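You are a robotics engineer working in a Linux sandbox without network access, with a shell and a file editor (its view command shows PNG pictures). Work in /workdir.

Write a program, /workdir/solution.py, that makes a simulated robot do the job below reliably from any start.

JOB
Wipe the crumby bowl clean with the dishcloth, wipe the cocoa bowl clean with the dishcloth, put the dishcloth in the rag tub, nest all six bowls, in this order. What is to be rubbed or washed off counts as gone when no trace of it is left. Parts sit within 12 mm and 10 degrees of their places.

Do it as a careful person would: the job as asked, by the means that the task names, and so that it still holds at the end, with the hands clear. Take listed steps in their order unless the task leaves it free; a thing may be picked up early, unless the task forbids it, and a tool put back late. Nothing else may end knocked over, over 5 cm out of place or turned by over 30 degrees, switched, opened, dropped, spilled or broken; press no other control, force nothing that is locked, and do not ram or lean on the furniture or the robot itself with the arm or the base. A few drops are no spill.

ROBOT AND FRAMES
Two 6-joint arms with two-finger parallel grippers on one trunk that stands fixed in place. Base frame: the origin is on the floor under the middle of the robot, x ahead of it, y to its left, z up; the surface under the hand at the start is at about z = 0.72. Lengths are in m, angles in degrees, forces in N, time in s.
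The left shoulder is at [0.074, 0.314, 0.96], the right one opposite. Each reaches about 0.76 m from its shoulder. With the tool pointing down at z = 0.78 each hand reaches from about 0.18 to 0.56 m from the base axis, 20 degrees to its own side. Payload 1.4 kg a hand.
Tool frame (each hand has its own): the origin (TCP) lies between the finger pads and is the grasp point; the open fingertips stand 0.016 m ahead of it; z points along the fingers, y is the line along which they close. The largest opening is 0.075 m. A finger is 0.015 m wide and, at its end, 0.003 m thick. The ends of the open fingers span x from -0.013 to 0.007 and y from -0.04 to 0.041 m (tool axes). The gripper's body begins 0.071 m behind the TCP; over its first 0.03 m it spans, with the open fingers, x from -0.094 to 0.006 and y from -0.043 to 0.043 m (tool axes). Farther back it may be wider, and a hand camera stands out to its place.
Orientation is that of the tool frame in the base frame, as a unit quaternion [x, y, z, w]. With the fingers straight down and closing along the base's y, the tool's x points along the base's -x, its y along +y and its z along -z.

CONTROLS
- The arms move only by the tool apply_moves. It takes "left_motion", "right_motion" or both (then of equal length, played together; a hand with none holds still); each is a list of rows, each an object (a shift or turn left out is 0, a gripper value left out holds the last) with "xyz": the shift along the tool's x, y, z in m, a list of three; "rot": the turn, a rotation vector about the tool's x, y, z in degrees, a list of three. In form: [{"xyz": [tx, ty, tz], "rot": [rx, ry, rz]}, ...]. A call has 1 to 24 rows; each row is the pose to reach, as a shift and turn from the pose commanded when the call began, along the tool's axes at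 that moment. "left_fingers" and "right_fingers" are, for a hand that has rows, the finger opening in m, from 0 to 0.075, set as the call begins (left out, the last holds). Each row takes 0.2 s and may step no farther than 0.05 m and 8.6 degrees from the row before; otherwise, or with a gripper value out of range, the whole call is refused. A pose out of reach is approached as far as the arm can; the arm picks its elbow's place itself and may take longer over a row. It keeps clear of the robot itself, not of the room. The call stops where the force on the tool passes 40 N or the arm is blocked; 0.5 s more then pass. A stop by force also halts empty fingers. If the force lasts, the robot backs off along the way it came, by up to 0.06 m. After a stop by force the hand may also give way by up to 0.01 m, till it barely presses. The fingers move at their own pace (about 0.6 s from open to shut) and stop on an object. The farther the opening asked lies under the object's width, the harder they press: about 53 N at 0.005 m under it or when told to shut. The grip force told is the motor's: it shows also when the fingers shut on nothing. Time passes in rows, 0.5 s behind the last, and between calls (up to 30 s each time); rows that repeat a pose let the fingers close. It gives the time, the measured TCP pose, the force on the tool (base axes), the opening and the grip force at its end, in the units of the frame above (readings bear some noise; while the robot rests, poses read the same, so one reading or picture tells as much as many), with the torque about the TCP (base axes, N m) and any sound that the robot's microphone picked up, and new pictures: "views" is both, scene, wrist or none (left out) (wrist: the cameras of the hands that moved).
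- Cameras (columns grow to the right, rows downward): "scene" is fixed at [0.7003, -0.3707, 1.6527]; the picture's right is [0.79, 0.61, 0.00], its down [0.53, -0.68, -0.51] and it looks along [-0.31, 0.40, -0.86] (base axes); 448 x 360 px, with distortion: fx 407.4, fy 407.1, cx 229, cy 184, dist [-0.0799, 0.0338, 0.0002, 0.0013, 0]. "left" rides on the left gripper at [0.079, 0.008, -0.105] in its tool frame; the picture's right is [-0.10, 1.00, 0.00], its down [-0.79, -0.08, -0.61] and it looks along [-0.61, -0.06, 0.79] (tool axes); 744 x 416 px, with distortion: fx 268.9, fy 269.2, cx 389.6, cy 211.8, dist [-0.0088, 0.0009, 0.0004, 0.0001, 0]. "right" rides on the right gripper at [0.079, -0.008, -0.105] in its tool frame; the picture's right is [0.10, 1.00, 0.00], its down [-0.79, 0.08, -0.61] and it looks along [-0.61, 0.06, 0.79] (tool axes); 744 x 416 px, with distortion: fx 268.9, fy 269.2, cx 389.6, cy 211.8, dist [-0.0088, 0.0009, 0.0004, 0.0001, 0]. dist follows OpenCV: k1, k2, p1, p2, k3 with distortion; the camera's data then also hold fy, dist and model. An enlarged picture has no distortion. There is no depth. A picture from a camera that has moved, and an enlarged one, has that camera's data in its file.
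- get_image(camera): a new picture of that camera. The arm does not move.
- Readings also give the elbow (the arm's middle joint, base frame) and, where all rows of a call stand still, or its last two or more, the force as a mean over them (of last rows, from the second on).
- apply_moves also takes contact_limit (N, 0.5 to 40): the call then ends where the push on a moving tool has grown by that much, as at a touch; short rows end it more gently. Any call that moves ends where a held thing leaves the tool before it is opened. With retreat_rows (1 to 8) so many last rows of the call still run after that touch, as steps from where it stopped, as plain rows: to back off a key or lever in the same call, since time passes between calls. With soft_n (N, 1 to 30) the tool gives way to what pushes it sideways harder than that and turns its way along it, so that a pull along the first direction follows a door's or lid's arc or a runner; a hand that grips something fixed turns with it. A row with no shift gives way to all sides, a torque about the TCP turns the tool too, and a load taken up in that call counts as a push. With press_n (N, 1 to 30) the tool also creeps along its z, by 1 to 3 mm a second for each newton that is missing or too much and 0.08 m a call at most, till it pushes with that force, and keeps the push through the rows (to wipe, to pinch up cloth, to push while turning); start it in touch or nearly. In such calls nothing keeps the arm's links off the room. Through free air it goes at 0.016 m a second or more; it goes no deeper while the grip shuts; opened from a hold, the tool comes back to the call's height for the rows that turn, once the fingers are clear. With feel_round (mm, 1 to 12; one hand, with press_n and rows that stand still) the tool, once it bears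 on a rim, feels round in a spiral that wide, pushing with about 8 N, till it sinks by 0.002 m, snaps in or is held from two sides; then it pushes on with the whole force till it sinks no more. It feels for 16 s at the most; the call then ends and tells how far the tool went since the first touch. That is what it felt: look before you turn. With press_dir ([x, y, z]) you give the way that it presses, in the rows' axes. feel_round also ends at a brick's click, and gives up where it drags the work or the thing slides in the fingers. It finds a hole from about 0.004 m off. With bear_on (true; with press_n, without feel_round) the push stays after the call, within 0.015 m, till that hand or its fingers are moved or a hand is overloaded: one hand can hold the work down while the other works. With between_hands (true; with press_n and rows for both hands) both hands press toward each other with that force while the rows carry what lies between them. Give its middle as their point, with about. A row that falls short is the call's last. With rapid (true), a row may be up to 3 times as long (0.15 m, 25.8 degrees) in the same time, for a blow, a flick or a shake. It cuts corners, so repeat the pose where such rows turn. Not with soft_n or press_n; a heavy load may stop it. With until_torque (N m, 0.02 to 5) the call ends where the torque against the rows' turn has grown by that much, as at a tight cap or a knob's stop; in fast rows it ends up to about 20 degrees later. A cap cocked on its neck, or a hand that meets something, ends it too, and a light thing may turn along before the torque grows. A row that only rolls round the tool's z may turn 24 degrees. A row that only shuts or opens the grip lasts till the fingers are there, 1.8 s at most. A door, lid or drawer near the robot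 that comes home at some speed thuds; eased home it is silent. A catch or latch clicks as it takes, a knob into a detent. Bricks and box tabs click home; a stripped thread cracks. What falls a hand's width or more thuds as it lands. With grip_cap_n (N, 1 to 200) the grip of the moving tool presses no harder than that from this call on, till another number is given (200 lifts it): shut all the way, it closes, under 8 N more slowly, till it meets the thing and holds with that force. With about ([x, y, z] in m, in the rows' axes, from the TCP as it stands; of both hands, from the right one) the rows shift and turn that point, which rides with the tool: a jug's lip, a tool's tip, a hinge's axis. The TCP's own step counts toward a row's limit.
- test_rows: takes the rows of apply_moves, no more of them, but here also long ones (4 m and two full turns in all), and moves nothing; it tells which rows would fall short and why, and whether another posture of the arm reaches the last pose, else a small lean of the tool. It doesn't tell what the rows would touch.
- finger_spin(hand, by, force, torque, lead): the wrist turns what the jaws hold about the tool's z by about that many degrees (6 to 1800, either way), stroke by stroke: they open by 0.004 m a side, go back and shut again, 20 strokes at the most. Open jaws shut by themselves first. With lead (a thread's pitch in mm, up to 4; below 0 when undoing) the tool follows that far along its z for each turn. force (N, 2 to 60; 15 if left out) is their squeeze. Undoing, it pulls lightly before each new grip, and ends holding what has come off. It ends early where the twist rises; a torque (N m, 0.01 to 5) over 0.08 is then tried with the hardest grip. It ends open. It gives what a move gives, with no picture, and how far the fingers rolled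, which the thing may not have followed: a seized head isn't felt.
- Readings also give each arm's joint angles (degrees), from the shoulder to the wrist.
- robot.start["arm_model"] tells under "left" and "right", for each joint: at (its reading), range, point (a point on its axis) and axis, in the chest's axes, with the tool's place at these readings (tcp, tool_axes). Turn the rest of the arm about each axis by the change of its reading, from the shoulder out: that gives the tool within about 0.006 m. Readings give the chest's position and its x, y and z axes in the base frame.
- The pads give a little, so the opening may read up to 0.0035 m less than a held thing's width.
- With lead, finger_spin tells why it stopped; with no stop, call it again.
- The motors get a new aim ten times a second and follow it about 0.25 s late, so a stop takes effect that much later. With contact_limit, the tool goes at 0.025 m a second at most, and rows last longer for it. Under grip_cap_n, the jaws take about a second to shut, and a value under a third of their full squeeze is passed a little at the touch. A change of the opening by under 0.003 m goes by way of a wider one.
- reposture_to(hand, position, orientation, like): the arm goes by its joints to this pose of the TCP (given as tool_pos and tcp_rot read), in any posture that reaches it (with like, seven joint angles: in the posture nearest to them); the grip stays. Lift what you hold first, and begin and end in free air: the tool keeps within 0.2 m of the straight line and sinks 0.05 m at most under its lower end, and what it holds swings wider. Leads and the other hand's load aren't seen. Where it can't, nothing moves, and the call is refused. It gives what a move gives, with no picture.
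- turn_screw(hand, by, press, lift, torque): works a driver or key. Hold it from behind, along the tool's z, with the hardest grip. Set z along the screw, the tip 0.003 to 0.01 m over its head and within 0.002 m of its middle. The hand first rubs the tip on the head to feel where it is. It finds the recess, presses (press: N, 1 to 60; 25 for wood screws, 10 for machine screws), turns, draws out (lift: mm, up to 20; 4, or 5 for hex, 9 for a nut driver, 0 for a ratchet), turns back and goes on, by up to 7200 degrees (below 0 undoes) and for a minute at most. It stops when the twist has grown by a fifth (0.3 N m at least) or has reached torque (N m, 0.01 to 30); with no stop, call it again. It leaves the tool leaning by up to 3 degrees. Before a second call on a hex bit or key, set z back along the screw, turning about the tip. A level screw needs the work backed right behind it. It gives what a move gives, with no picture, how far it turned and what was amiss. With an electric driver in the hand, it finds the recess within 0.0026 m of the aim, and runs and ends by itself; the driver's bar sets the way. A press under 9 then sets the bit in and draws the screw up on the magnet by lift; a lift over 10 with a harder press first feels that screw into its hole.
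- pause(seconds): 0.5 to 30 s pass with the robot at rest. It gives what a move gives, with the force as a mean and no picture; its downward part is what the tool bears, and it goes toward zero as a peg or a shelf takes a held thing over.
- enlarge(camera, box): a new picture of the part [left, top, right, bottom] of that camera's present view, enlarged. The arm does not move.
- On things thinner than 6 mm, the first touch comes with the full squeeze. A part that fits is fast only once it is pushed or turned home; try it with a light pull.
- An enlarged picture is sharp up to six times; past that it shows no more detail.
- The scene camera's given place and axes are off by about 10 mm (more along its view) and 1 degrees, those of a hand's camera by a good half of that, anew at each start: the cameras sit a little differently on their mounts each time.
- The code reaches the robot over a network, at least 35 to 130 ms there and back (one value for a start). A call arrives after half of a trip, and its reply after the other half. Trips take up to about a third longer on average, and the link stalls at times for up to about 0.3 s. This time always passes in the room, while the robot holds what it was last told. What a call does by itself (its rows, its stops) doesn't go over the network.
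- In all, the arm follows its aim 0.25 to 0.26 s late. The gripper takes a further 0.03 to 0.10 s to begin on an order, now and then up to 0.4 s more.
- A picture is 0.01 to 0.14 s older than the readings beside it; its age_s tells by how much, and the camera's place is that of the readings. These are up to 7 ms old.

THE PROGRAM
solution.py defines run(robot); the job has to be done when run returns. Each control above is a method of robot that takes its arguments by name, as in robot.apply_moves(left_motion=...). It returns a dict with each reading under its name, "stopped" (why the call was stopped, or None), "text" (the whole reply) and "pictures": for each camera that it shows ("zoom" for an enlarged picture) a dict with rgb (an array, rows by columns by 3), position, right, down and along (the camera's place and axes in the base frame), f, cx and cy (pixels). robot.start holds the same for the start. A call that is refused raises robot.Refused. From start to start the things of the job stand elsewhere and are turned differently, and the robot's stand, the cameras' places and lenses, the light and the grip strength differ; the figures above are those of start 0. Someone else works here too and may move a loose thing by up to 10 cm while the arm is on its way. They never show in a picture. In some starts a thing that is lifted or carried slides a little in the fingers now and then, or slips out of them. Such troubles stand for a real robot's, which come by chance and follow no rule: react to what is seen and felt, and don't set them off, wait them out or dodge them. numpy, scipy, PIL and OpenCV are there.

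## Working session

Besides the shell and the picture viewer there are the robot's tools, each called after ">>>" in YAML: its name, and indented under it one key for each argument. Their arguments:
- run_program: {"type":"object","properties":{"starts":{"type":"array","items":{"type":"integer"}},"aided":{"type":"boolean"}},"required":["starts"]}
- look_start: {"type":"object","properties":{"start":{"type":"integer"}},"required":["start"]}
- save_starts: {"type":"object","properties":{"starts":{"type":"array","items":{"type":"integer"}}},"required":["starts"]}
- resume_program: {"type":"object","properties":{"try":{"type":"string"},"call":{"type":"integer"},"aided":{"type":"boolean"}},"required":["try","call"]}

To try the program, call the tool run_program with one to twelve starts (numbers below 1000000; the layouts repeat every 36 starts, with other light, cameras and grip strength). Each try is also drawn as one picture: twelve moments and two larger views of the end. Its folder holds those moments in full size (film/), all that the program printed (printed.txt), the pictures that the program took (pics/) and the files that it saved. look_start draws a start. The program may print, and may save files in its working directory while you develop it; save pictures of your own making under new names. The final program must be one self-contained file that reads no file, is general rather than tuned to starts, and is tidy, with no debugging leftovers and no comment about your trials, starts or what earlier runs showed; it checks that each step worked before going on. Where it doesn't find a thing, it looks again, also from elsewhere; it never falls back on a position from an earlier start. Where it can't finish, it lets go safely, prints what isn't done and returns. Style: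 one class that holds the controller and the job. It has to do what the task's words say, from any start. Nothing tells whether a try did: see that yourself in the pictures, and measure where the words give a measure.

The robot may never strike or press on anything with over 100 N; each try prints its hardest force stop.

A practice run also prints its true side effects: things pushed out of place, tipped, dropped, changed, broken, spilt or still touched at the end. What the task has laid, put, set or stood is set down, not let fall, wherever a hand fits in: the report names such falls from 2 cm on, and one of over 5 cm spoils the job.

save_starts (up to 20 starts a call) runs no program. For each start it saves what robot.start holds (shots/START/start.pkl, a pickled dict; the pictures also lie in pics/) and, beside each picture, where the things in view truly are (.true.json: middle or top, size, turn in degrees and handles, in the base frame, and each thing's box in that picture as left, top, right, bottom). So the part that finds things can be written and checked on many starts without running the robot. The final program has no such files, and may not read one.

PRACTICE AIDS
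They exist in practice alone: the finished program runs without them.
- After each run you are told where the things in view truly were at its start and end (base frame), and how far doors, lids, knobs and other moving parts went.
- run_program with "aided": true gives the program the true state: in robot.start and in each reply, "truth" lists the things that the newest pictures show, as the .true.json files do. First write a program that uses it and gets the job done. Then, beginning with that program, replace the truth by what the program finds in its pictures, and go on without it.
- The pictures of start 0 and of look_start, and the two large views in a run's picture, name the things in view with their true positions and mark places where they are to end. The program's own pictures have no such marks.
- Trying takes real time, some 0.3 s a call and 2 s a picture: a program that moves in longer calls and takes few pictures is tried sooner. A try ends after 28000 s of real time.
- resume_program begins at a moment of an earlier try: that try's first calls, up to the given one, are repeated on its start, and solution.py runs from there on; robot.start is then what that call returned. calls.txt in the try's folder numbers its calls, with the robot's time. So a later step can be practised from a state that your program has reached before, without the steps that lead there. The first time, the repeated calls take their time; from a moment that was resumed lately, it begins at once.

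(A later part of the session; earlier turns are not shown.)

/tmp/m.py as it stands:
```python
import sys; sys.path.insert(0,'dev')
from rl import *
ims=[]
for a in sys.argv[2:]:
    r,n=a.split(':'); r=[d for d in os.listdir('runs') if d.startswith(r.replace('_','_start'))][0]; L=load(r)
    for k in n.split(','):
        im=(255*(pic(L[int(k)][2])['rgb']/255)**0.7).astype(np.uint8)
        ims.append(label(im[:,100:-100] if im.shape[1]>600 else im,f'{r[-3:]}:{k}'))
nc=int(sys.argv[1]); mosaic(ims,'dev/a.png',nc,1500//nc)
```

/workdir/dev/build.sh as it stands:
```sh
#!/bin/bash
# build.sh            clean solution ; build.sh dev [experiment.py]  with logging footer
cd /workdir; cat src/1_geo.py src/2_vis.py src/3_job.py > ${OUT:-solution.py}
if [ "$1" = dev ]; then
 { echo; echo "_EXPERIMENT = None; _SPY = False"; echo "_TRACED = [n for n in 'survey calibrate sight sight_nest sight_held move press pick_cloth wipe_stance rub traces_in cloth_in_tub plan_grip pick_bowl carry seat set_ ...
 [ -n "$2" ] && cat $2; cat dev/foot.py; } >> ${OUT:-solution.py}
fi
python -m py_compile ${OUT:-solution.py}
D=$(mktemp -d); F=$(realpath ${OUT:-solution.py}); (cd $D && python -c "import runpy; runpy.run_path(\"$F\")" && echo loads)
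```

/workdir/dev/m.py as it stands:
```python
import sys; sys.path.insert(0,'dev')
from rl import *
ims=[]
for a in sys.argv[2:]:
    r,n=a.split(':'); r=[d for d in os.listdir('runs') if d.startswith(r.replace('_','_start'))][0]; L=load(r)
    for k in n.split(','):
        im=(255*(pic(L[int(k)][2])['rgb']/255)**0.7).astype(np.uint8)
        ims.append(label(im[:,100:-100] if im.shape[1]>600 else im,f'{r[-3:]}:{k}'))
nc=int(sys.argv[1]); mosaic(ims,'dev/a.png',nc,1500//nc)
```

>>> run_program:
  starts: [246,247,248,249,250,251,252,255]
  aided: true

```text
start 246: the program ran to its end; ended at 193 s after 113 calls; force stops 0; side effects: none; picture: runs/039_start246/film.png
truly, at the start (base frame, m): dishcloth middle [0.365, -0.348, 0.725]; crumby bowl middle [0.513, 0.04, 0.75], turned -90.0 degrees; cocoa bowl middle [0.368, -0.177, 0.747], turned -96.0 degrees; rag tub top [0.618, -0.185, 0.724], turned -63.0 degrees; prep bowl middle [0.36, 0.239, 0.745], turned -93.0 degrees; prep bowl middle [0.638, 0.307, 0.743], turned -122.0 degrees; prep bowl middle [0.367, 0.425, 0.74], turned -165.0 degrees; prep bowl middle [0.325, 0.073, 0.738], turned -64.0 degrees
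truly, at the end (base frame, m): dishcloth middle [0.669, -0.177, 0.738]; crumby bowl middle [0.527, 0.012, 0.75], turned -85.0 degrees; cocoa bowl middle [0.368, -0.177, 0.747], turned -96.0 degrees; rag tub top [0.671, -0.176, 0.724], turned -59.0 degrees; prep bowl middle [0.36, 0.239, 0.745], turned -93.0 degrees; prep bowl middle [0.638, 0.307, 0.743], turned -122.0 degrees; prep bowl middle [0.367, 0.425, 0.74], turned -165.0 degrees; prep bowl middle [0.325, 0.073, 0.738], turned -64.0 degrees
truly, parts that move: pastry box lid flap turns from 90 (shut) to 0 (open) degrees: 0 at the start, 0 to 0 on the way, 0 at the end; pastry box left lid wing turns from 90 (shut) to 0 (open) degrees: 0 at the start, 0 to 0 on the way, 0 at the end; pastry box lid turns from 90 (shut) to 0 (open) degrees: 0 at the start, 0 to 0 on the way, 0 at the end; pastry box right lid wing turns from 90 (shut) to 0 (open) degrees: 0 at the start, 0 to 0 on the way, 0 at the end
All steps are done.

start 247: the program ran to its end; ended at 136 s after 84 calls; force stops 0; side effects: none; picture: runs/039_start247/film.png
truly, at the start (base frame, m): dishcloth middle [0.265, -0.348, 0.725]; crumby bowl middle [0.413, 0.04, 0.75], turned -90.0 degrees; cocoa bowl middle [0.269, -0.183, 0.747], turned -92.0 degrees; prep bowl middle [0.269, 0.245, 0.745], turned -87.0 degrees; prep bowl middle [0.474, 0.261, 0.743], turned -95.0 degrees; prep bowl middle [0.267, 0.433, 0.74], turned 147.0 degrees; prep bowl middle [0.209, 0.036, 0.738], turned -82.0 degrees; rag tub middle [0.509, -0.25, 0.758], turned -108.0 degrees
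truly, at the end (base frame, m): dishcloth middle [0.503, -0.251, 0.732]; crumby bowl middle [0.413, 0.04, 0.75], turned -90.0 degrees; cocoa bowl middle [0.269, -0.183, 0.747], turned -92.0 degrees; prep bowl middle [0.269, 0.245, 0.745], turned -87.0 degrees; prep bowl middle [0.474, 0.261, 0.743], turned -95.0 degrees; prep bowl middle [0.267, 0.433, 0.74], turned 147.0 degrees; prep bowl middle [0.209, 0.036, 0.738], turned -82.0 degrees; rag tub middle [0.509, -0.25, 0.758], turned -108.0 degrees; pastry box lid flap middle [0.37, -0.641, 0.721], turned to 0.0 degrees (shut 90.0, open 0.0)
truly, parts that move: pastry box lid flap turns from 90 (shut) to 0 (open) degrees: 0 at the start, 0 to 0 on the way, 0 at the end; pastry box left lid wing turns from 90 (shut) to 0 (open) degrees: 0 at the start, 0 to 0 on the way, 0 at the end; pastry box lid turns from 90 (shut) to 0 (open) degrees: 0 at the start, 0 to 0 on the way, 0 at the end; pastry box right lid wing turns from 90 (shut) to 0 (open) degrees: 0 at the start, 0 to 0 on the way, 0 at the end
All steps are done.

start 248: the program ran to its end; ended at 166 s after 101 calls; force stops 0; side effects: none; picture: runs/039_start248/film.png
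truly, at the start (base frame, m): dishcloth middle [0.315, -0.398, 0.725]; crumby bowl middle [0.463, -0.01, 0.75], turned -90.0 degrees; cocoa bowl middle [0.332, -0.21, 0.747], turned -90.0 degrees; rag tub top [0.606, -0.314, 0.724], turned -55.0 degrees; prep bowl middle [0.318, 0.196, 0.745], turned -89.0 degrees; prep bowl middle [0.513, 0.196, 0.743], turned -86.0 degrees; prep bowl middle [0.351, 0.393, 0.74], turned 33.0 degrees; prep bowl middle [0.28, -0.041, 0.738], turned -88.0 degrees; rag tub middle [0.606, -0.314, 0.758], turned -55.0 degrees
truly, at the end (base frame, m): dishcloth middle [0.603, -0.309, 0.734]; crumby bowl middle [0.463, -0.01, 0.75], turned -90.0 degrees; cocoa bowl middle [0.332, -0.21, 0.747], turned -90.0 degrees; rag tub top [0.606, -0.314, 0.724], turned -55.0 degrees; prep bowl middle [0.318, 0.196, 0.745], turned -89.0 degrees; prep bowl middle [0.513, 0.196, 0.743], turned -86.0 degrees; prep bowl middle [0.351, 0.393, 0.74], turned 33.0 degrees; prep bowl middle [0.28, -0.041, 0.738], turned -88.0 degrees
truly, parts that move: pastry box lid flap turns from 90 (shut) to 0 (open) degrees: 0 at the start, 0 to 0 on the way, 0 at the end; pastry box lid turns from 90 (shut) to 0 (open) degrees: 0 at the start, 0 to 0 on the way, 0 at the end; pastry box right lid wing turns from 90 (shut) to 0 (open) degrees: 0 at the start, 0 to 0 on the way, 0 at the end; pastry box left lid wing turns from 90 (shut) to 0 (open) degrees: 0 at the start, 0 to 0 on the way, 0 at the end
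All steps are done.

start 249: the program ran to its end; ended at 189 s after 112 calls; force stops 0; side effects: none; picture: runs/039_start249/film.png
truly, at the start (base frame, m): dishcloth middle [0.365, -0.398, 0.725]; crumby bowl middle [0.513, -0.01, 0.75], turned -90.0 degrees; cocoa bowl middle [0.365, -0.217, 0.747], turned -89.0 degrees; rag tub top [0.636, -0.247, 0.724], turned -79.0 degrees; prep bowl middle [0.419, 0.222, 0.745], turned -71.0 degrees; prep bowl middle [0.709, 0.2, 0.743], turned -8.0 degrees; prep bowl middle [0.462, 0.398, 0.74], turned 178.0 degrees; prep bowl middle [0.32, -0.031, 0.738], turned -83.0 degrees; rag tub middle [0.636, -0.247, 0.758], turned -79.0 degrees
truly, at the end (base frame, m): dishcloth middle [0.63, -0.243, 0.739]; crumby bowl middle [0.513, -0.01, 0.75], turned -90.0 degrees; cocoa bowl middle [0.365, -0.217, 0.747], turned -89.0 degrees; rag tub top [0.636, -0.247, 0.724], turned -79.0 degrees; prep bowl middle [0.419, 0.222, 0.745], turned -71.0 degrees; prep bowl middle [0.709, 0.2, 0.743], turned -8.0 degrees; prep bowl middle [0.462, 0.398, 0.74], turned 178.0 degrees; prep bowl middle [0.32, -0.031, 0.738], turned -83.0 degrees
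truly, parts that move: pastry box lid flap turns from 90 (shut) to 0 (open) degrees: 0 at the start, 0 to 0 on the way, 0 at the end; pastry box left lid wing turns from 90 (shut) to 0 (open) degrees: 0 at the start, 0 to 0 on the way, 0 at the end; pastry box lid turns from 90 (shut) to 0 (open) degrees: 0 at the start, 0 to 0 on the way, 0 at the end; pastry box right lid wing turns from 90 (shut) to 0 (open) degrees: 0 at the start, 0 to 0 on the way, 0 at the end
All steps are done.

start 250: the program ran to its end; ended at 258 s after 148 calls; force stops 0; side effects: none; picture: runs/039_start250/film.png
truly, at the start (base frame, m): dishcloth middle [0.365, -0.398, 0.725]; crumby bowl middle [0.513, -0.01, 0.75], turned -90.0 degrees; cocoa bowl middle [0.382, -0.21, 0.747], turned -90.0 degrees; rag tub top [0.631, -0.296, 0.724], turned -83.0 degrees; prep bowl middle [0.358, 0.195, 0.745], turned -89.0 degrees; prep bowl middle [0.616, 0.206, 0.743], turned -84.0 degrees; prep bowl middle [0.385, 0.368, 0.74], turned -164.0 degrees; prep bowl middle [0.329, 0.014, 0.738], turned -55.0 degrees; rag tub middle [0.631, -0.296, 0.758], turned -83.0 degrees; empty tray trolley middle [0.55, 0.82, 0.937], turned 0.0 degrees
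truly, at the end (base frame, m): dishcloth middle [0.62, -0.294, 0.736]; crumby bowl middle [0.522, -0.009, 0.75], turned -93.0 degrees; cocoa bowl middle [0.382, -0.21, 0.747], turned -90.0 degrees; rag tub top [0.631, -0.296, 0.724], turned -83.0 degrees; prep bowl middle [0.358, 0.195, 0.745], turned -89.0 degrees; prep bowl middle [0.616, 0.206, 0.743], turned -84.0 degrees; prep bowl middle [0.385, 0.368, 0.74], turned -164.0 degrees; prep bowl middle [0.329, 0.014, 0.738], turned -55.0 degrees
truly, parts that move: pastry box lid flap turns from 90 (shut) to 0 (open) degrees: 0 at the start, 0 to 0 on the way, 0 at the end; pastry box left lid wing turns from 90 (shut) to 0 (open) degrees: 0 at the start, 0 to 0 on the way, 0 at the end; pastry box lid turns from 90 (shut) to 0 (open) degrees: 0 at the start, 0 to 0 on the way, 0 at the end; pastry box right lid wing turns from 90 (shut) to 0 (open) degrees: 0 at the start, 0 to 0 on the way, 0 at the end
All steps are done.

start 251: the program ran to its end; ended at 181 s after 111 calls; force stops 0; side effects: none; picture: runs/039_start251/film.png
truly, at the start (base frame, m): dishcloth middle [0.415, -0.298, 0.725]; crumby bowl middle [0.563, 0.09, 0.75], turned -90.0 degrees; cocoa bowl middle [0.417, -0.124, 0.747], turned -94.0 degrees; rag tub top [0.618, -0.16, 0.724], turned -90.0 degrees; prep bowl middle [0.416, 0.31, 0.745], turned -89.0 degrees; prep bowl middle [0.625, 0.387, 0.743], turned -113.0 degrees; prep bowl middle [0.418, 0.52, 0.74], turned -150.0 degrees; prep bowl middle [0.371, 0.092, 0.738], turned -110.0 degrees; rag tub middle [0.618, -0.16, 0.758], turned -90.0 degrees
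truly, at the end (base frame, m): dishcloth middle [0.603, -0.144, 0.747]; crumby bowl middle [0.522, 0.063, 0.75], turned -70.0 degrees; cocoa bowl middle [0.417, -0.124, 0.747], turned -94.0 degrees; rag tub top [0.618, -0.16, 0.724], turned -90.0 degrees; prep bowl middle [0.416, 0.31, 0.745], turned -89.0 degrees; prep bowl middle [0.625, 0.387, 0.743], turned -113.0 degrees; prep bowl middle [0.418, 0.52, 0.74], turned -150.0 degrees; prep bowl middle [0.54, 0.268, 0.738], turned -78.0 degrees
truly, parts that move: pastry box lid flap turns from 90 (shut) to 0 (open) degrees: 0 at the start, 0 to 0 on the way, 0 at the end; pastry box left lid wing turns from 90 (shut) to 0 (open) degrees: 0 at the start, 0 to 0 on the way, 0 at the end; pastry box lid turns from 90 (shut) to 0 (open) degrees: 0 at the start, 0 to 0 on the way, 0 at the end; pastry box right lid wing turns from 90 (shut) to 0 (open) degrees: 0 at the start, 0 to 0 on the way, 0 at the end
All steps are done.

start 252: the program ran to its end; ended at 315 s after 191 calls; force stops 0; side effects: none; picture: runs/039_start252/film.png
truly, at the start (base frame, m): dishcloth middle [0.315, -0.248, 0.725]; crumby bowl middle [0.463, 0.14, 0.75], turned -90.0 degrees; cocoa bowl middle [0.32, -0.067, 0.747], turned -93.0 degrees; rag tub top [0.597, -0.177, 0.724], turned -101.0 degrees; prep bowl middle [0.33, 0.384, 0.745], turned -85.0 degrees; prep bowl middle [0.529, 0.393, 0.743], turned -55.0 degrees; prep bowl middle [0.281, 0.559, 0.74], turned 157.0 degrees; prep bowl middle [0.293, 0.167, 0.738], turned -86.0 degrees; rag tub middle [0.597, -0.177, 0.758], turned -101.0 degrees
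truly, at the end (base frame, m): dishcloth middle [0.582, -0.181, 0.74]; crumby bowl middle [0.469, 0.141, 0.75], turned -87.0 degrees; cocoa bowl middle [0.249, -0.029, 0.747], turned -83.0 degrees; rag tub top [0.597, -0.177, 0.724], turned -101.0 degrees; prep bowl middle [0.33, 0.384, 0.745], turned -85.0 degrees; prep bowl middle [0.529, 0.393, 0.743], turned -55.0 degrees; prep bowl middle [0.281, 0.559, 0.74], turned 157.0 degrees; prep bowl middle [0.293, 0.167, 0.738], turned -86.0 degrees; pastry box lid flap middle [0.42, -0.541, 0.721], turned to 0.0 degrees (shut 90.0, open 0.0); pastry box left lid wing middle [0.329, -0.634, 0.721], turned to 0.0 degrees (shut 90.0, open 0.0); pastry box lid middle [0.42, -0.636, 0.721], turned to 0.0 degrees (shut 90.0, open 0.0)
truly, parts that move: pastry box lid flap turns from 90 (shut) to 0 (open) degrees: 0 at the start, 0 to 0 on the way, 0 at the end; pastry box lid turns from 90 (shut) to 0 (open) degrees: 0 at the start, 0 to 0 on the way, 0 at the end; pastry box left lid wing turns from 90 (shut) to 0 (open) degrees: 0 at the start, 0 to 0 on the way, 0 at the end; pastry box right lid wing turns from 90 (shut) to 0 (open) degrees: 0 at the start, 0 to 0 on the way, 0 at the end
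All steps are done.

start 255: the program ran to its end; ended at 108 s after 59 calls; force stops 0; side effects: none; picture: runs/039_start255/film.png
truly, at the start (base frame, m): dishcloth middle [0.365, -0.398, 0.725]; crumby bowl middle [0.513, -0.01, 0.75], turned -90.0 degrees; cocoa bowl middle [0.367, -0.231, 0.747], turned -87.0 degrees; rag tub top [0.645, -0.308, 0.724], turned -117.0 degrees; prep bowl middle [0.38, 0.186, 0.745], turned -91.0 degrees; prep bowl middle [0.56, 0.25, 0.743], turned 97.0 degrees; prep bowl middle [0.35, 0.376, 0.74], turned -39.0 degrees; prep bowl middle [0.337, 0.002, 0.738], turned -89.0 degrees; rag tub middle [0.645, -0.308, 0.758], turned -117.0 degrees
truly, at the end (base frame, m): dishcloth middle [0.642, -0.305, 0.734]; crumby bowl middle [0.525, -0.022, 0.75], turned -84.0 degrees; cocoa bowl middle [0.367, -0.231, 0.747], turned -87.0 degrees; rag tub top [0.645, -0.308, 0.724], turned -117.0 degrees; prep bowl middle [0.38, 0.186, 0.745], turned -91.0 degrees; prep bowl middle [0.56, 0.25, 0.743], turned 97.0 degrees; prep bowl middle [0.35, 0.376, 0.74], turned -39.0 degrees; prep bowl middle [0.337, 0.002, 0.738], turned -89.0 degrees
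truly, parts that move: pastry box lid flap turns from 90 (shut) to 0 (open) degrees: 0 at the start, 0 to 0 on the way, 0 at the end; pastry box left lid wing turns from 90 (shut) to 0 (open) degrees: 0 at the start, 0 to 0 on the way, 0 at the end; pastry box lid turns from 90 (shut) to 0 (open) degrees: 0 at the start, 0 to 0 on the way, 0 at the end; pastry box right lid wing turns from 90 (shut) to 0 (open) degrees: 0 at the start, 0 to 0 on the way, 0 at the end
All steps are done.
```

```bash
cd /workdir && export OMP_NUM_THREADS=1; grep -H DROP runs/039_*/dbg.txt | cut -c6-150; grep "sight rag" runs/039_start246/dbg.txt | cut -c1-130; cat dev/ends.py; python dev/ends.py $(ls runs | grep ^039_)
```

```text
039_start246/dbg.txt:64 DROP cloth [ 0.524  -0.1958  0.8725] [0.533, -0.198, 0.765] w 0.0
039_start246/dbg.txt:95 DROP cloth [ 0.5025 -0.2244  0.7863] [0.518, -0.228, 0.732] w 0.0001
039_start247/dbg.txt:35 DROP cloth [0.4072 0.0393 0.828 ] [0.404, 0.047, 0.73] w 0.0
039_start247/dbg.txt:80 DROP cloth [ 0.5027 -0.2523  0.9405] [0.503, -0.251, 0.732] w 0.0
039_start248/dbg.txt:32 DROP cloth [ 0.4477 -0.0184  0.7915] [0.456, -0.015, 0.732] w 0.0001
039_start248/dbg.txt:70 DROP cloth [ 0.3277 -0.2114  0.8177] [0.332, -0.202, 0.731] w 0.0
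039_start249/dbg.txt:58 DROP cloth [ 0.4006 -0.1814  0.8899] [0.395, -0.192, 0.738] w 0.0
039_start249/dbg.txt:82 DROP cloth [ 0.3875 -0.2018  0.8673] [0.38, -0.196, 0.733] w 0.0
039_start250/dbg.txt:43 DROP cloth [5.676e-01 4.000e-04 8.854e-01] [0.572, 0.0, 0.748] w 0.0002
039_start250/dbg.txt:97 DROP cloth [ 0.5114 -0.0067  0.8481] [0.522, -0.017, 0.729] w 0.0
039_start251/dbg.txt:105 DROP cloth [ 0.5764 -0.1352  0.877 ] [0.603, -0.144, 0.747] w 0.0
039_start252/dbg.txt:30 DROP cloth [0.4192 0.1115 0.8816] [0.434, 0.112, 0.734] w 0.0
039_start252/dbg.txt:169 DROP cloth [ 0.3873 -0.0366  0.9077] [0.4, -0.036, 0.76] w 0.0
039_start255/dbg.txt:55 DROP cloth [ 0.6314 -0.3068  0.9592] [0.642, -0.305, 0.734] w 0.0
22-22 t40 sight rag tub -> fit[612.4, -175.3, 799.5] tilt[-1.2, -4.6] s1.07 v0.87 err[-5.6, 9.7, 6.0] E-4,-1.6,-4.5
25-25 t45 sight rag tub -> None  E-1,0.1,-1.4
27-27 t48 sight rag tub -> None  E-1,0.1,-1.4
67-67 t113 sight rag tub -> fit[615.3, -184.0, 796.4] tilt[-1.3, -0.8] s1.00 v0.83 err[-2.7, 1.0, 2.9] E-1,0.7,-0.3
69-69 t115 sight rag tub -> fit[612.1, -193.1, 800.8] tilt[0.5, -0.7] s0.75 v0.71 err[-5.9, -8.1, 7.3] E-1,0.2,-0.5
71-71 t117 sight rag tub -> fit[615.3, -192.2, 799.8] tilt[-0.3, -1.2] s0.80 v0.87 err[-2.7, -7.2, 6.3] E2,-0.1,-0.5
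74-74 t123 sight rag tub -> fit[617.1, -186.3, 796.3] tilt[1.3, -1.4] s0.89 v0.81 err[-0.9, -1.3, 2.8] E-0,0.9,-1.0
76-76 t125 sight rag tub -> fit[618.1, -194.6, 797.9] tilt[0.7, -1.1] s0.88 v0.92 err[0.1, -9.6, 4.4] E-0,0.8,-1.0
78-78 t128 sight rag tub -> fit[614.6, -189.8, 798.7] tilt[1.1, -1.0] s0.81 v0.73 err[-3.4, -4.8, 5.2] E0,0.9,-1.0
85-85 t140 sight rag tub -> None  E0,0.9,-1.0
87-87 t143 sight rag tub -> fit[684.2, -179.8, 787.9] tilt[-0.2, 0.3] s0.74 v0.62 err[13.2, -3.8, -5.6] E-3,0.2,-0.3
97-97 t160 sight rag tub -> None  E-1,0.1,-0.5
99-99 t165 sight rag tub -> fit[671.1, -188.1, 800.0] tilt[1.4, -1.0] s1.04 v0.71 err[0.1, -12.1, 6.5] E0,0.6,-0.7
105-105 t177 sight rag tub -> fit[671.4, -175.2, 796.0] tilt[-1.7, -1.2] s1.04 v0.42 err[0.4, 0.8, 2.5] E0,0.6,-0.7
107-107 t181 sight rag tub -> fit[670.2, -175.8, 795.4] tilt[-1.7, -0.8] s0.99 v0.52 err[-0.8, 0.2, 1.9] E-1,-0.3,-0.8
112-112 t189 sight rag tub -> fit[672.2, -185.6, 799.1] tilt[-1.1, -1.8] s1.03 v0.95 err[1.2, -9.6, 5.6] E-0,-0.6,-1.2
"""end views of runs from film.png: ends.py RUN..."""
import sys,cv2,numpy as np
t=[]
for r in sys.argv[1:]:
    im=cv2.imread(f'runs/{r}/film.png')
    a=cv2.resize(im[400:600,995:1245],(375,300),interpolation=cv2.INTER_CUBIC)
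    a=(255*(a/255.)**0.7).astype(np.uint8)
    cv2.putText(a,r.split('start')[1],(4,18),0,0.6,(0,255,255),1); t.append(a)
t+=[t[0]*0]*(-len(t)%4)
cv2.imwrite('dev/b.png',np.vstack([np.hstack(t[i:i+4]) for i in range(0,len(t),4)]))
```

View /workdir/dev/b.png

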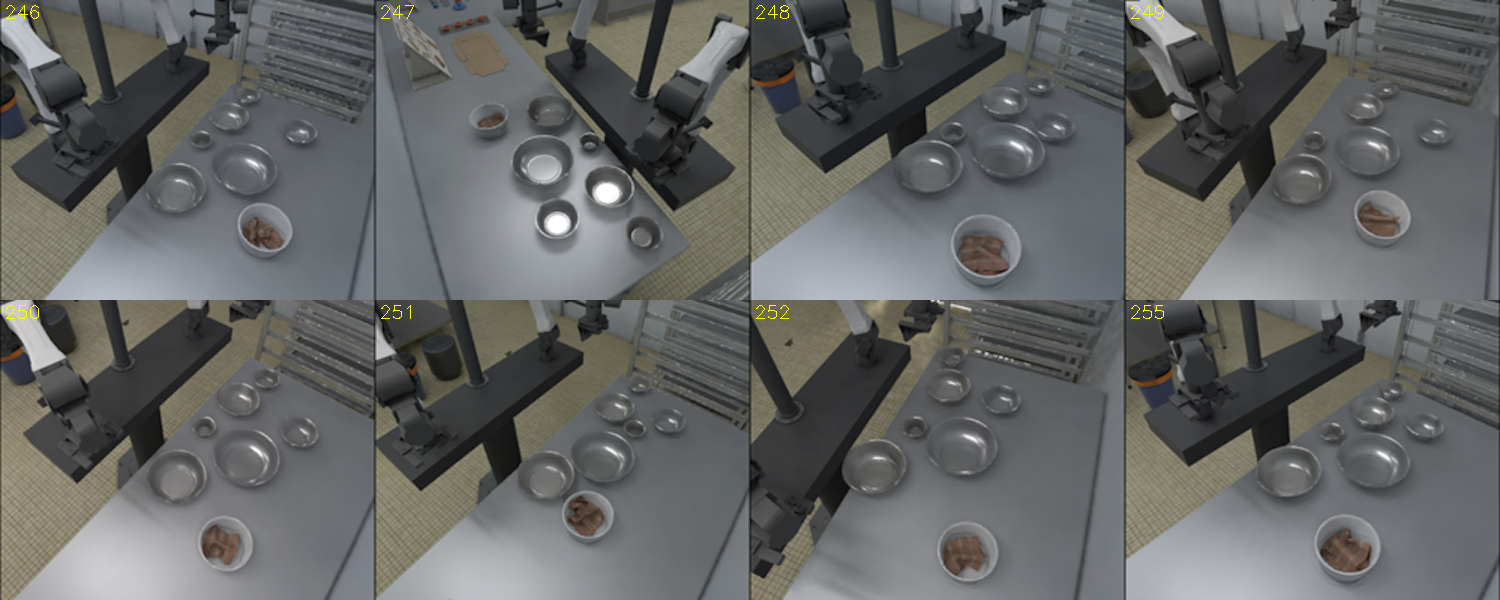

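```bash
cd /workdir && export OMP_NUM_THREADS=1 && awk -F'[- ]' '$1>=64 && $1<=96' runs/039_start246/dbg.txt | grep -v "sight c[or]\|sight [lmst]" | cut -c1-150; python dev/m.py 3 039_246:67,76,78,85,87,89
```

```text
64 DROP cloth [ 0.524  -0.1958  0.8725] [0.533, -0.198, 0.765] w 0.0
64-65 t111 move right -> True err[-2.5, 1.4, -3.0] z0.8889 w0.0 
65-66 t113 move right -> True err[0.6, 3.8, 4.6] z0.874 w0.0 
67-67 t113 sight rag tub -> fit[615.3, -184.0, 796.4] tilt[-1.3, -0.8] s1.00 v0.83 err[-2.7, 1.0, 2.9] E-1,0.7,-0.3
67-68 t115 move right -> True err[-0.2, 0.5, 1.4] z0.8882 w0.0601 
69-69 t115 sight rag tub -> fit[612.1, -193.1, 800.8] tilt[0.5, -0.7] s0.75 v0.71 err[-5.9, -8.1, 7.3] E-1,0.2,-0.5
69-69 t115 sight_cloth -> cloth[ 0.586 -0.195] a0.0158 w0.89 
69-70 t117 move right -> True err[0.9, -3.2, -0.6] z0.8855 w0.0601 
71-71 t117 sight rag tub -> fit[615.3, -192.2, 799.8] tilt[-0.3, -1.2] s0.80 v0.87 err[-2.7, -7.2, 6.3] E2,-0.1,-0.5
71-71 t117 sight_cloth -> cloth[ 0.556 -0.177] a0.0110 w0.97 
71-73 t123 move right -> True err[0.1, -0.2, -2.5] z0.8375 w0.0403 
74-74 t123 sight rag tub -> fit[617.1, -186.3, 796.3] tilt[1.3, -1.4] s0.89 v0.81 err[-0.9, -1.3, 2.8] E-0,0.9,-1.0
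74-74 t123 sight_cloth -> cloth[ 0.521 -0.219] a0.0047 w0.73 
74-75 t125 move right -> True err[2.5, 1.8, 3.0] z0.8954 w0.0604 
76-76 t125 sight rag tub -> fit[618.1, -194.6, 797.9] tilt[0.7, -1.1] s0.88 v0.92 err[0.1, -9.6, 4.4] E-0,0.8,-1.0
76-76 t125 sight_cloth -> cloth[ 0.555 -0.22 ] a0.0082 w1.00 
76-77 t128 move right -> True err[-4.1, 0.5, -1.3] z0.8387 w0.0604 
78-78 t128 sight rag tub -> fit[614.6, -189.8, 798.7] tilt[1.1, -1.0] s0.81 v0.73 err[-3.4, -4.8, 5.2] E0,0.9,-1.0
78-78 t128 sight_cloth -> cloth[ 0.572 -0.208] a0.0123 w0.87 
78-79 t130 move right -> True err[2.0, 3.5, 41.5] z0.7937 w0.0602 
79-80 t133 press right 7 -> True [0.5308, -0.2081, 0.7825] F[-4.1, -1.0, 9.3] w0.0602 
80-81 t137 press right 5 -> True [0.53, -0.2123, 0.7515] F[-5.4, -1.5, 7.1] w0.0007 
82-83 t140 move right -> True err[22.8, 2.7, -11.8] z0.8582 w0.0292 
83-84 t140 move right -> True err[0.1, 0.5, -8.1] z0.8808 w0.0597 
85-85 t140 sight rag tub -> None  E0,0.9,-1.0
85-85 t140 sight_cloth -> cloth[ 0.551 -0.223] a0.0134 w0.95 
85-86 t143 move right -> True err[-2.9, 0.2, -2.7] z0.8373 w0.0597 
87-87 t143 sight rag tub -> fit[684.2, -179.8, 787.9] tilt[-0.2, 0.3] s0.74 v0.62 err[13.2, -3.8, -5.6] E-3,0.2,-0.3
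87-87 t143 sight_cloth -> cloth[ 0.549 -0.224] a0.0138 w0.88 
87-88 t145 move right -> True err[-2.8, -1.3, -3.7] z0.7457 w0.0597 
88-89 t148 press right 9 -> True [0.5213, -0.2207, 0.7364] F[-2.8, -0.2, 8.5] w0.0597 
89-90 t154 press right 7 -> True [0.5296, -0.218, 0.7357] F[-2.4, 0.3, 10.0] w0.0034 
90-91 t155 move right -> True err[-16.4, -3.8, -16.7] z0.7862 w0.0034 
95 DROP cloth [ 0.5025 -0.2244  0.7863] [0.518, -0.228, 0.732] w 0.0001
95-96 t160 move right -> True err[-2.5, -0.5, -7.6] z0.8856 w0.0598 
67-103 t173 pick_cloth right -> None Traceback (most recent call last):
  File "/workdir/dev/m.py", line 7, in <module>
    im=(255*(pic(L[int(k)][2])['rgb']/255)**0.7).astype(np.uint8)
             ~~~^^^^^^^^^^^^^^
  File "/workdir/dev/rl.py", line 21, in pic
    c=c or next(iter(r['pictures'])); p=r['pictures'][c]; return dict(p,rgb=cv2.imread(p['file'])[...,::-1].copy())
           ~~~~^^^^^^^^^^^^^^^^^^^^^
StopIteration
```

View /workdir/dev/a.png

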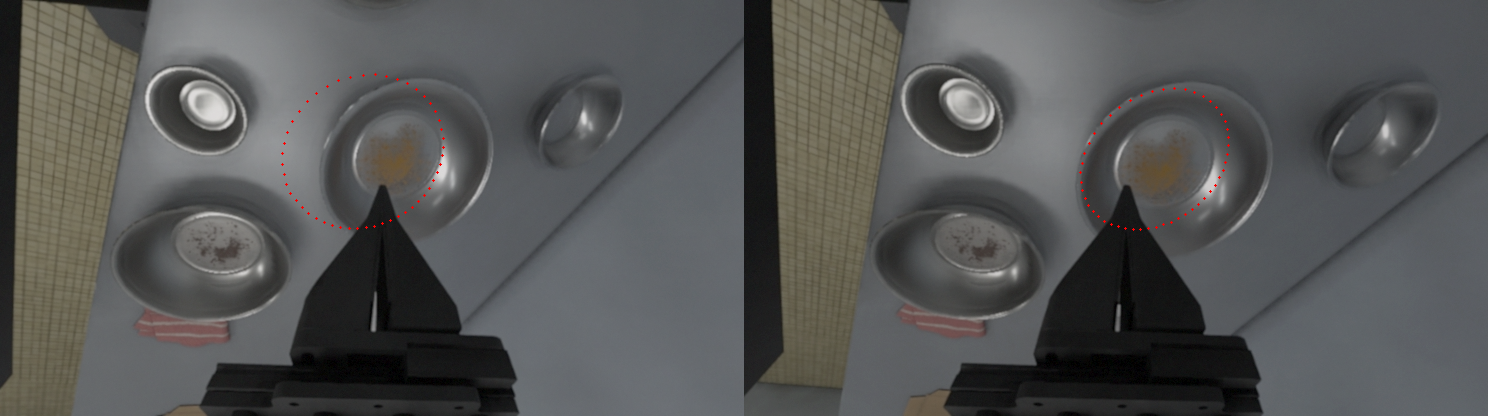

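```bash
cd /workdir && export OMP_NUM_THREADS=1 && dev/build.sh && awk 'length>120{print FILENAME": "FNR}' solution.py; python -m pyflakes solution.py 2>&1 | head; python - <<'E'
import ast,re,collections
src=open('solution.py').read(); t=ast.parse(src)
names=[n.name for n in ast.walk(t) if isinstance(n,(ast.FunctionDef,ast.ClassDef))]+[x.id for n in t.body if isinstance(n,ast.Assign) for x in ast.walk(n.targets[0]) if isinstance(x,ast.Name)]
print('unused:',[n for n in names if len(re.findall(r'\b'+n+r'\b',src))<2])
for f in ast.walk(t):
    if isinstance(f,ast.FunctionDef):
        st={n.id for n in ast.walk(f) if isinstance(n,ast.Name) and isinstance(n.ctx,ast.Store)}|{a.arg for a in f.args.args}
        ld={n.id for n in ast.walk(f) if isinstance(n,ast.Name) and isinstance(n.ctx,ast.Load)}
        u=st-ld-{'_','self'}
        if u: print(f.name,u)
E
grep -n -i "trial\|debug\|start [0-9]\|truth\|open(" solution.py; (timeout 560 python dev/fake.py $(seq 0 35) | cut -c1-60 | awk '{print $1,$3,$6,$7}' | tr '\n' ';'); python dev/t_read.py 2>&1 | tail -2
```

```text
loads
python3.13: No module named pyflakes
unused: ['__init__']
loads   ;0 t257/49 free3.2 gap20;1 t277/50 free6.0 gap25;2 t269/50 free5.2 gap27;3 t273/50 free6.0 gap25;4 t270/49 free2.7 gap20;5 t285/49 free5.5 gap20;6 t272/50 free6.0 gap23;7 t329/50 free6.0 gap19;8 t333/49 free4.6 gap20;9 t257/50 free5.3 gap23;10 t263/50 free6.0 gap22;11 t279/51 free6.0 gap32;12 t281/50 free6.0 gap20;13 t276/50 free6.0 gap22;14 t270/50 free5.9 gap22;15 t278/50 free6.0 gap21;16 t265/49 free6.0 gap25;17 t296/50 free6.0 gap8;18 t273/50 free5.9 gap23;19 t277/51 free5.2 gap30;20 t281/50 free6.0 gap20;21 t262/49 free6.0 gap19;22 t282/51 free4.7 gap20;23 t260/49 free6.0 gap20;24 t322/49 free6.0 gap19;25 t272/50 free4.3 gap29;26 t270/49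 free4.2 gap38;27 t313/49 free4.7 gap20;28 t273/50 free4.5 gap31;29 t277/51 free6.0 gap20;30 t255/50 free6.0 gap21;31 t269/50 free4.9 gap23;32 t281/51 free6.0 gap25;33 t270/50 free6.0 gap31;34 t271/50 free4.9 gap23;35 t309/50 free4.4 gap20;031_start218 181 large prep bowl False [] 0.62 [] [2, 5]
 95 ok 92 err pct [2.3 3.8 4.1 4.5] score [0.68 0.7  0.72 0.8 ] cpu 0.74
```

```bash
cd /workdir && rm -rf src_v12a && cp -r src src_v12 && cp solution.py dev/solution_v12.py && dev/build.sh dev
```

```text
loads
```

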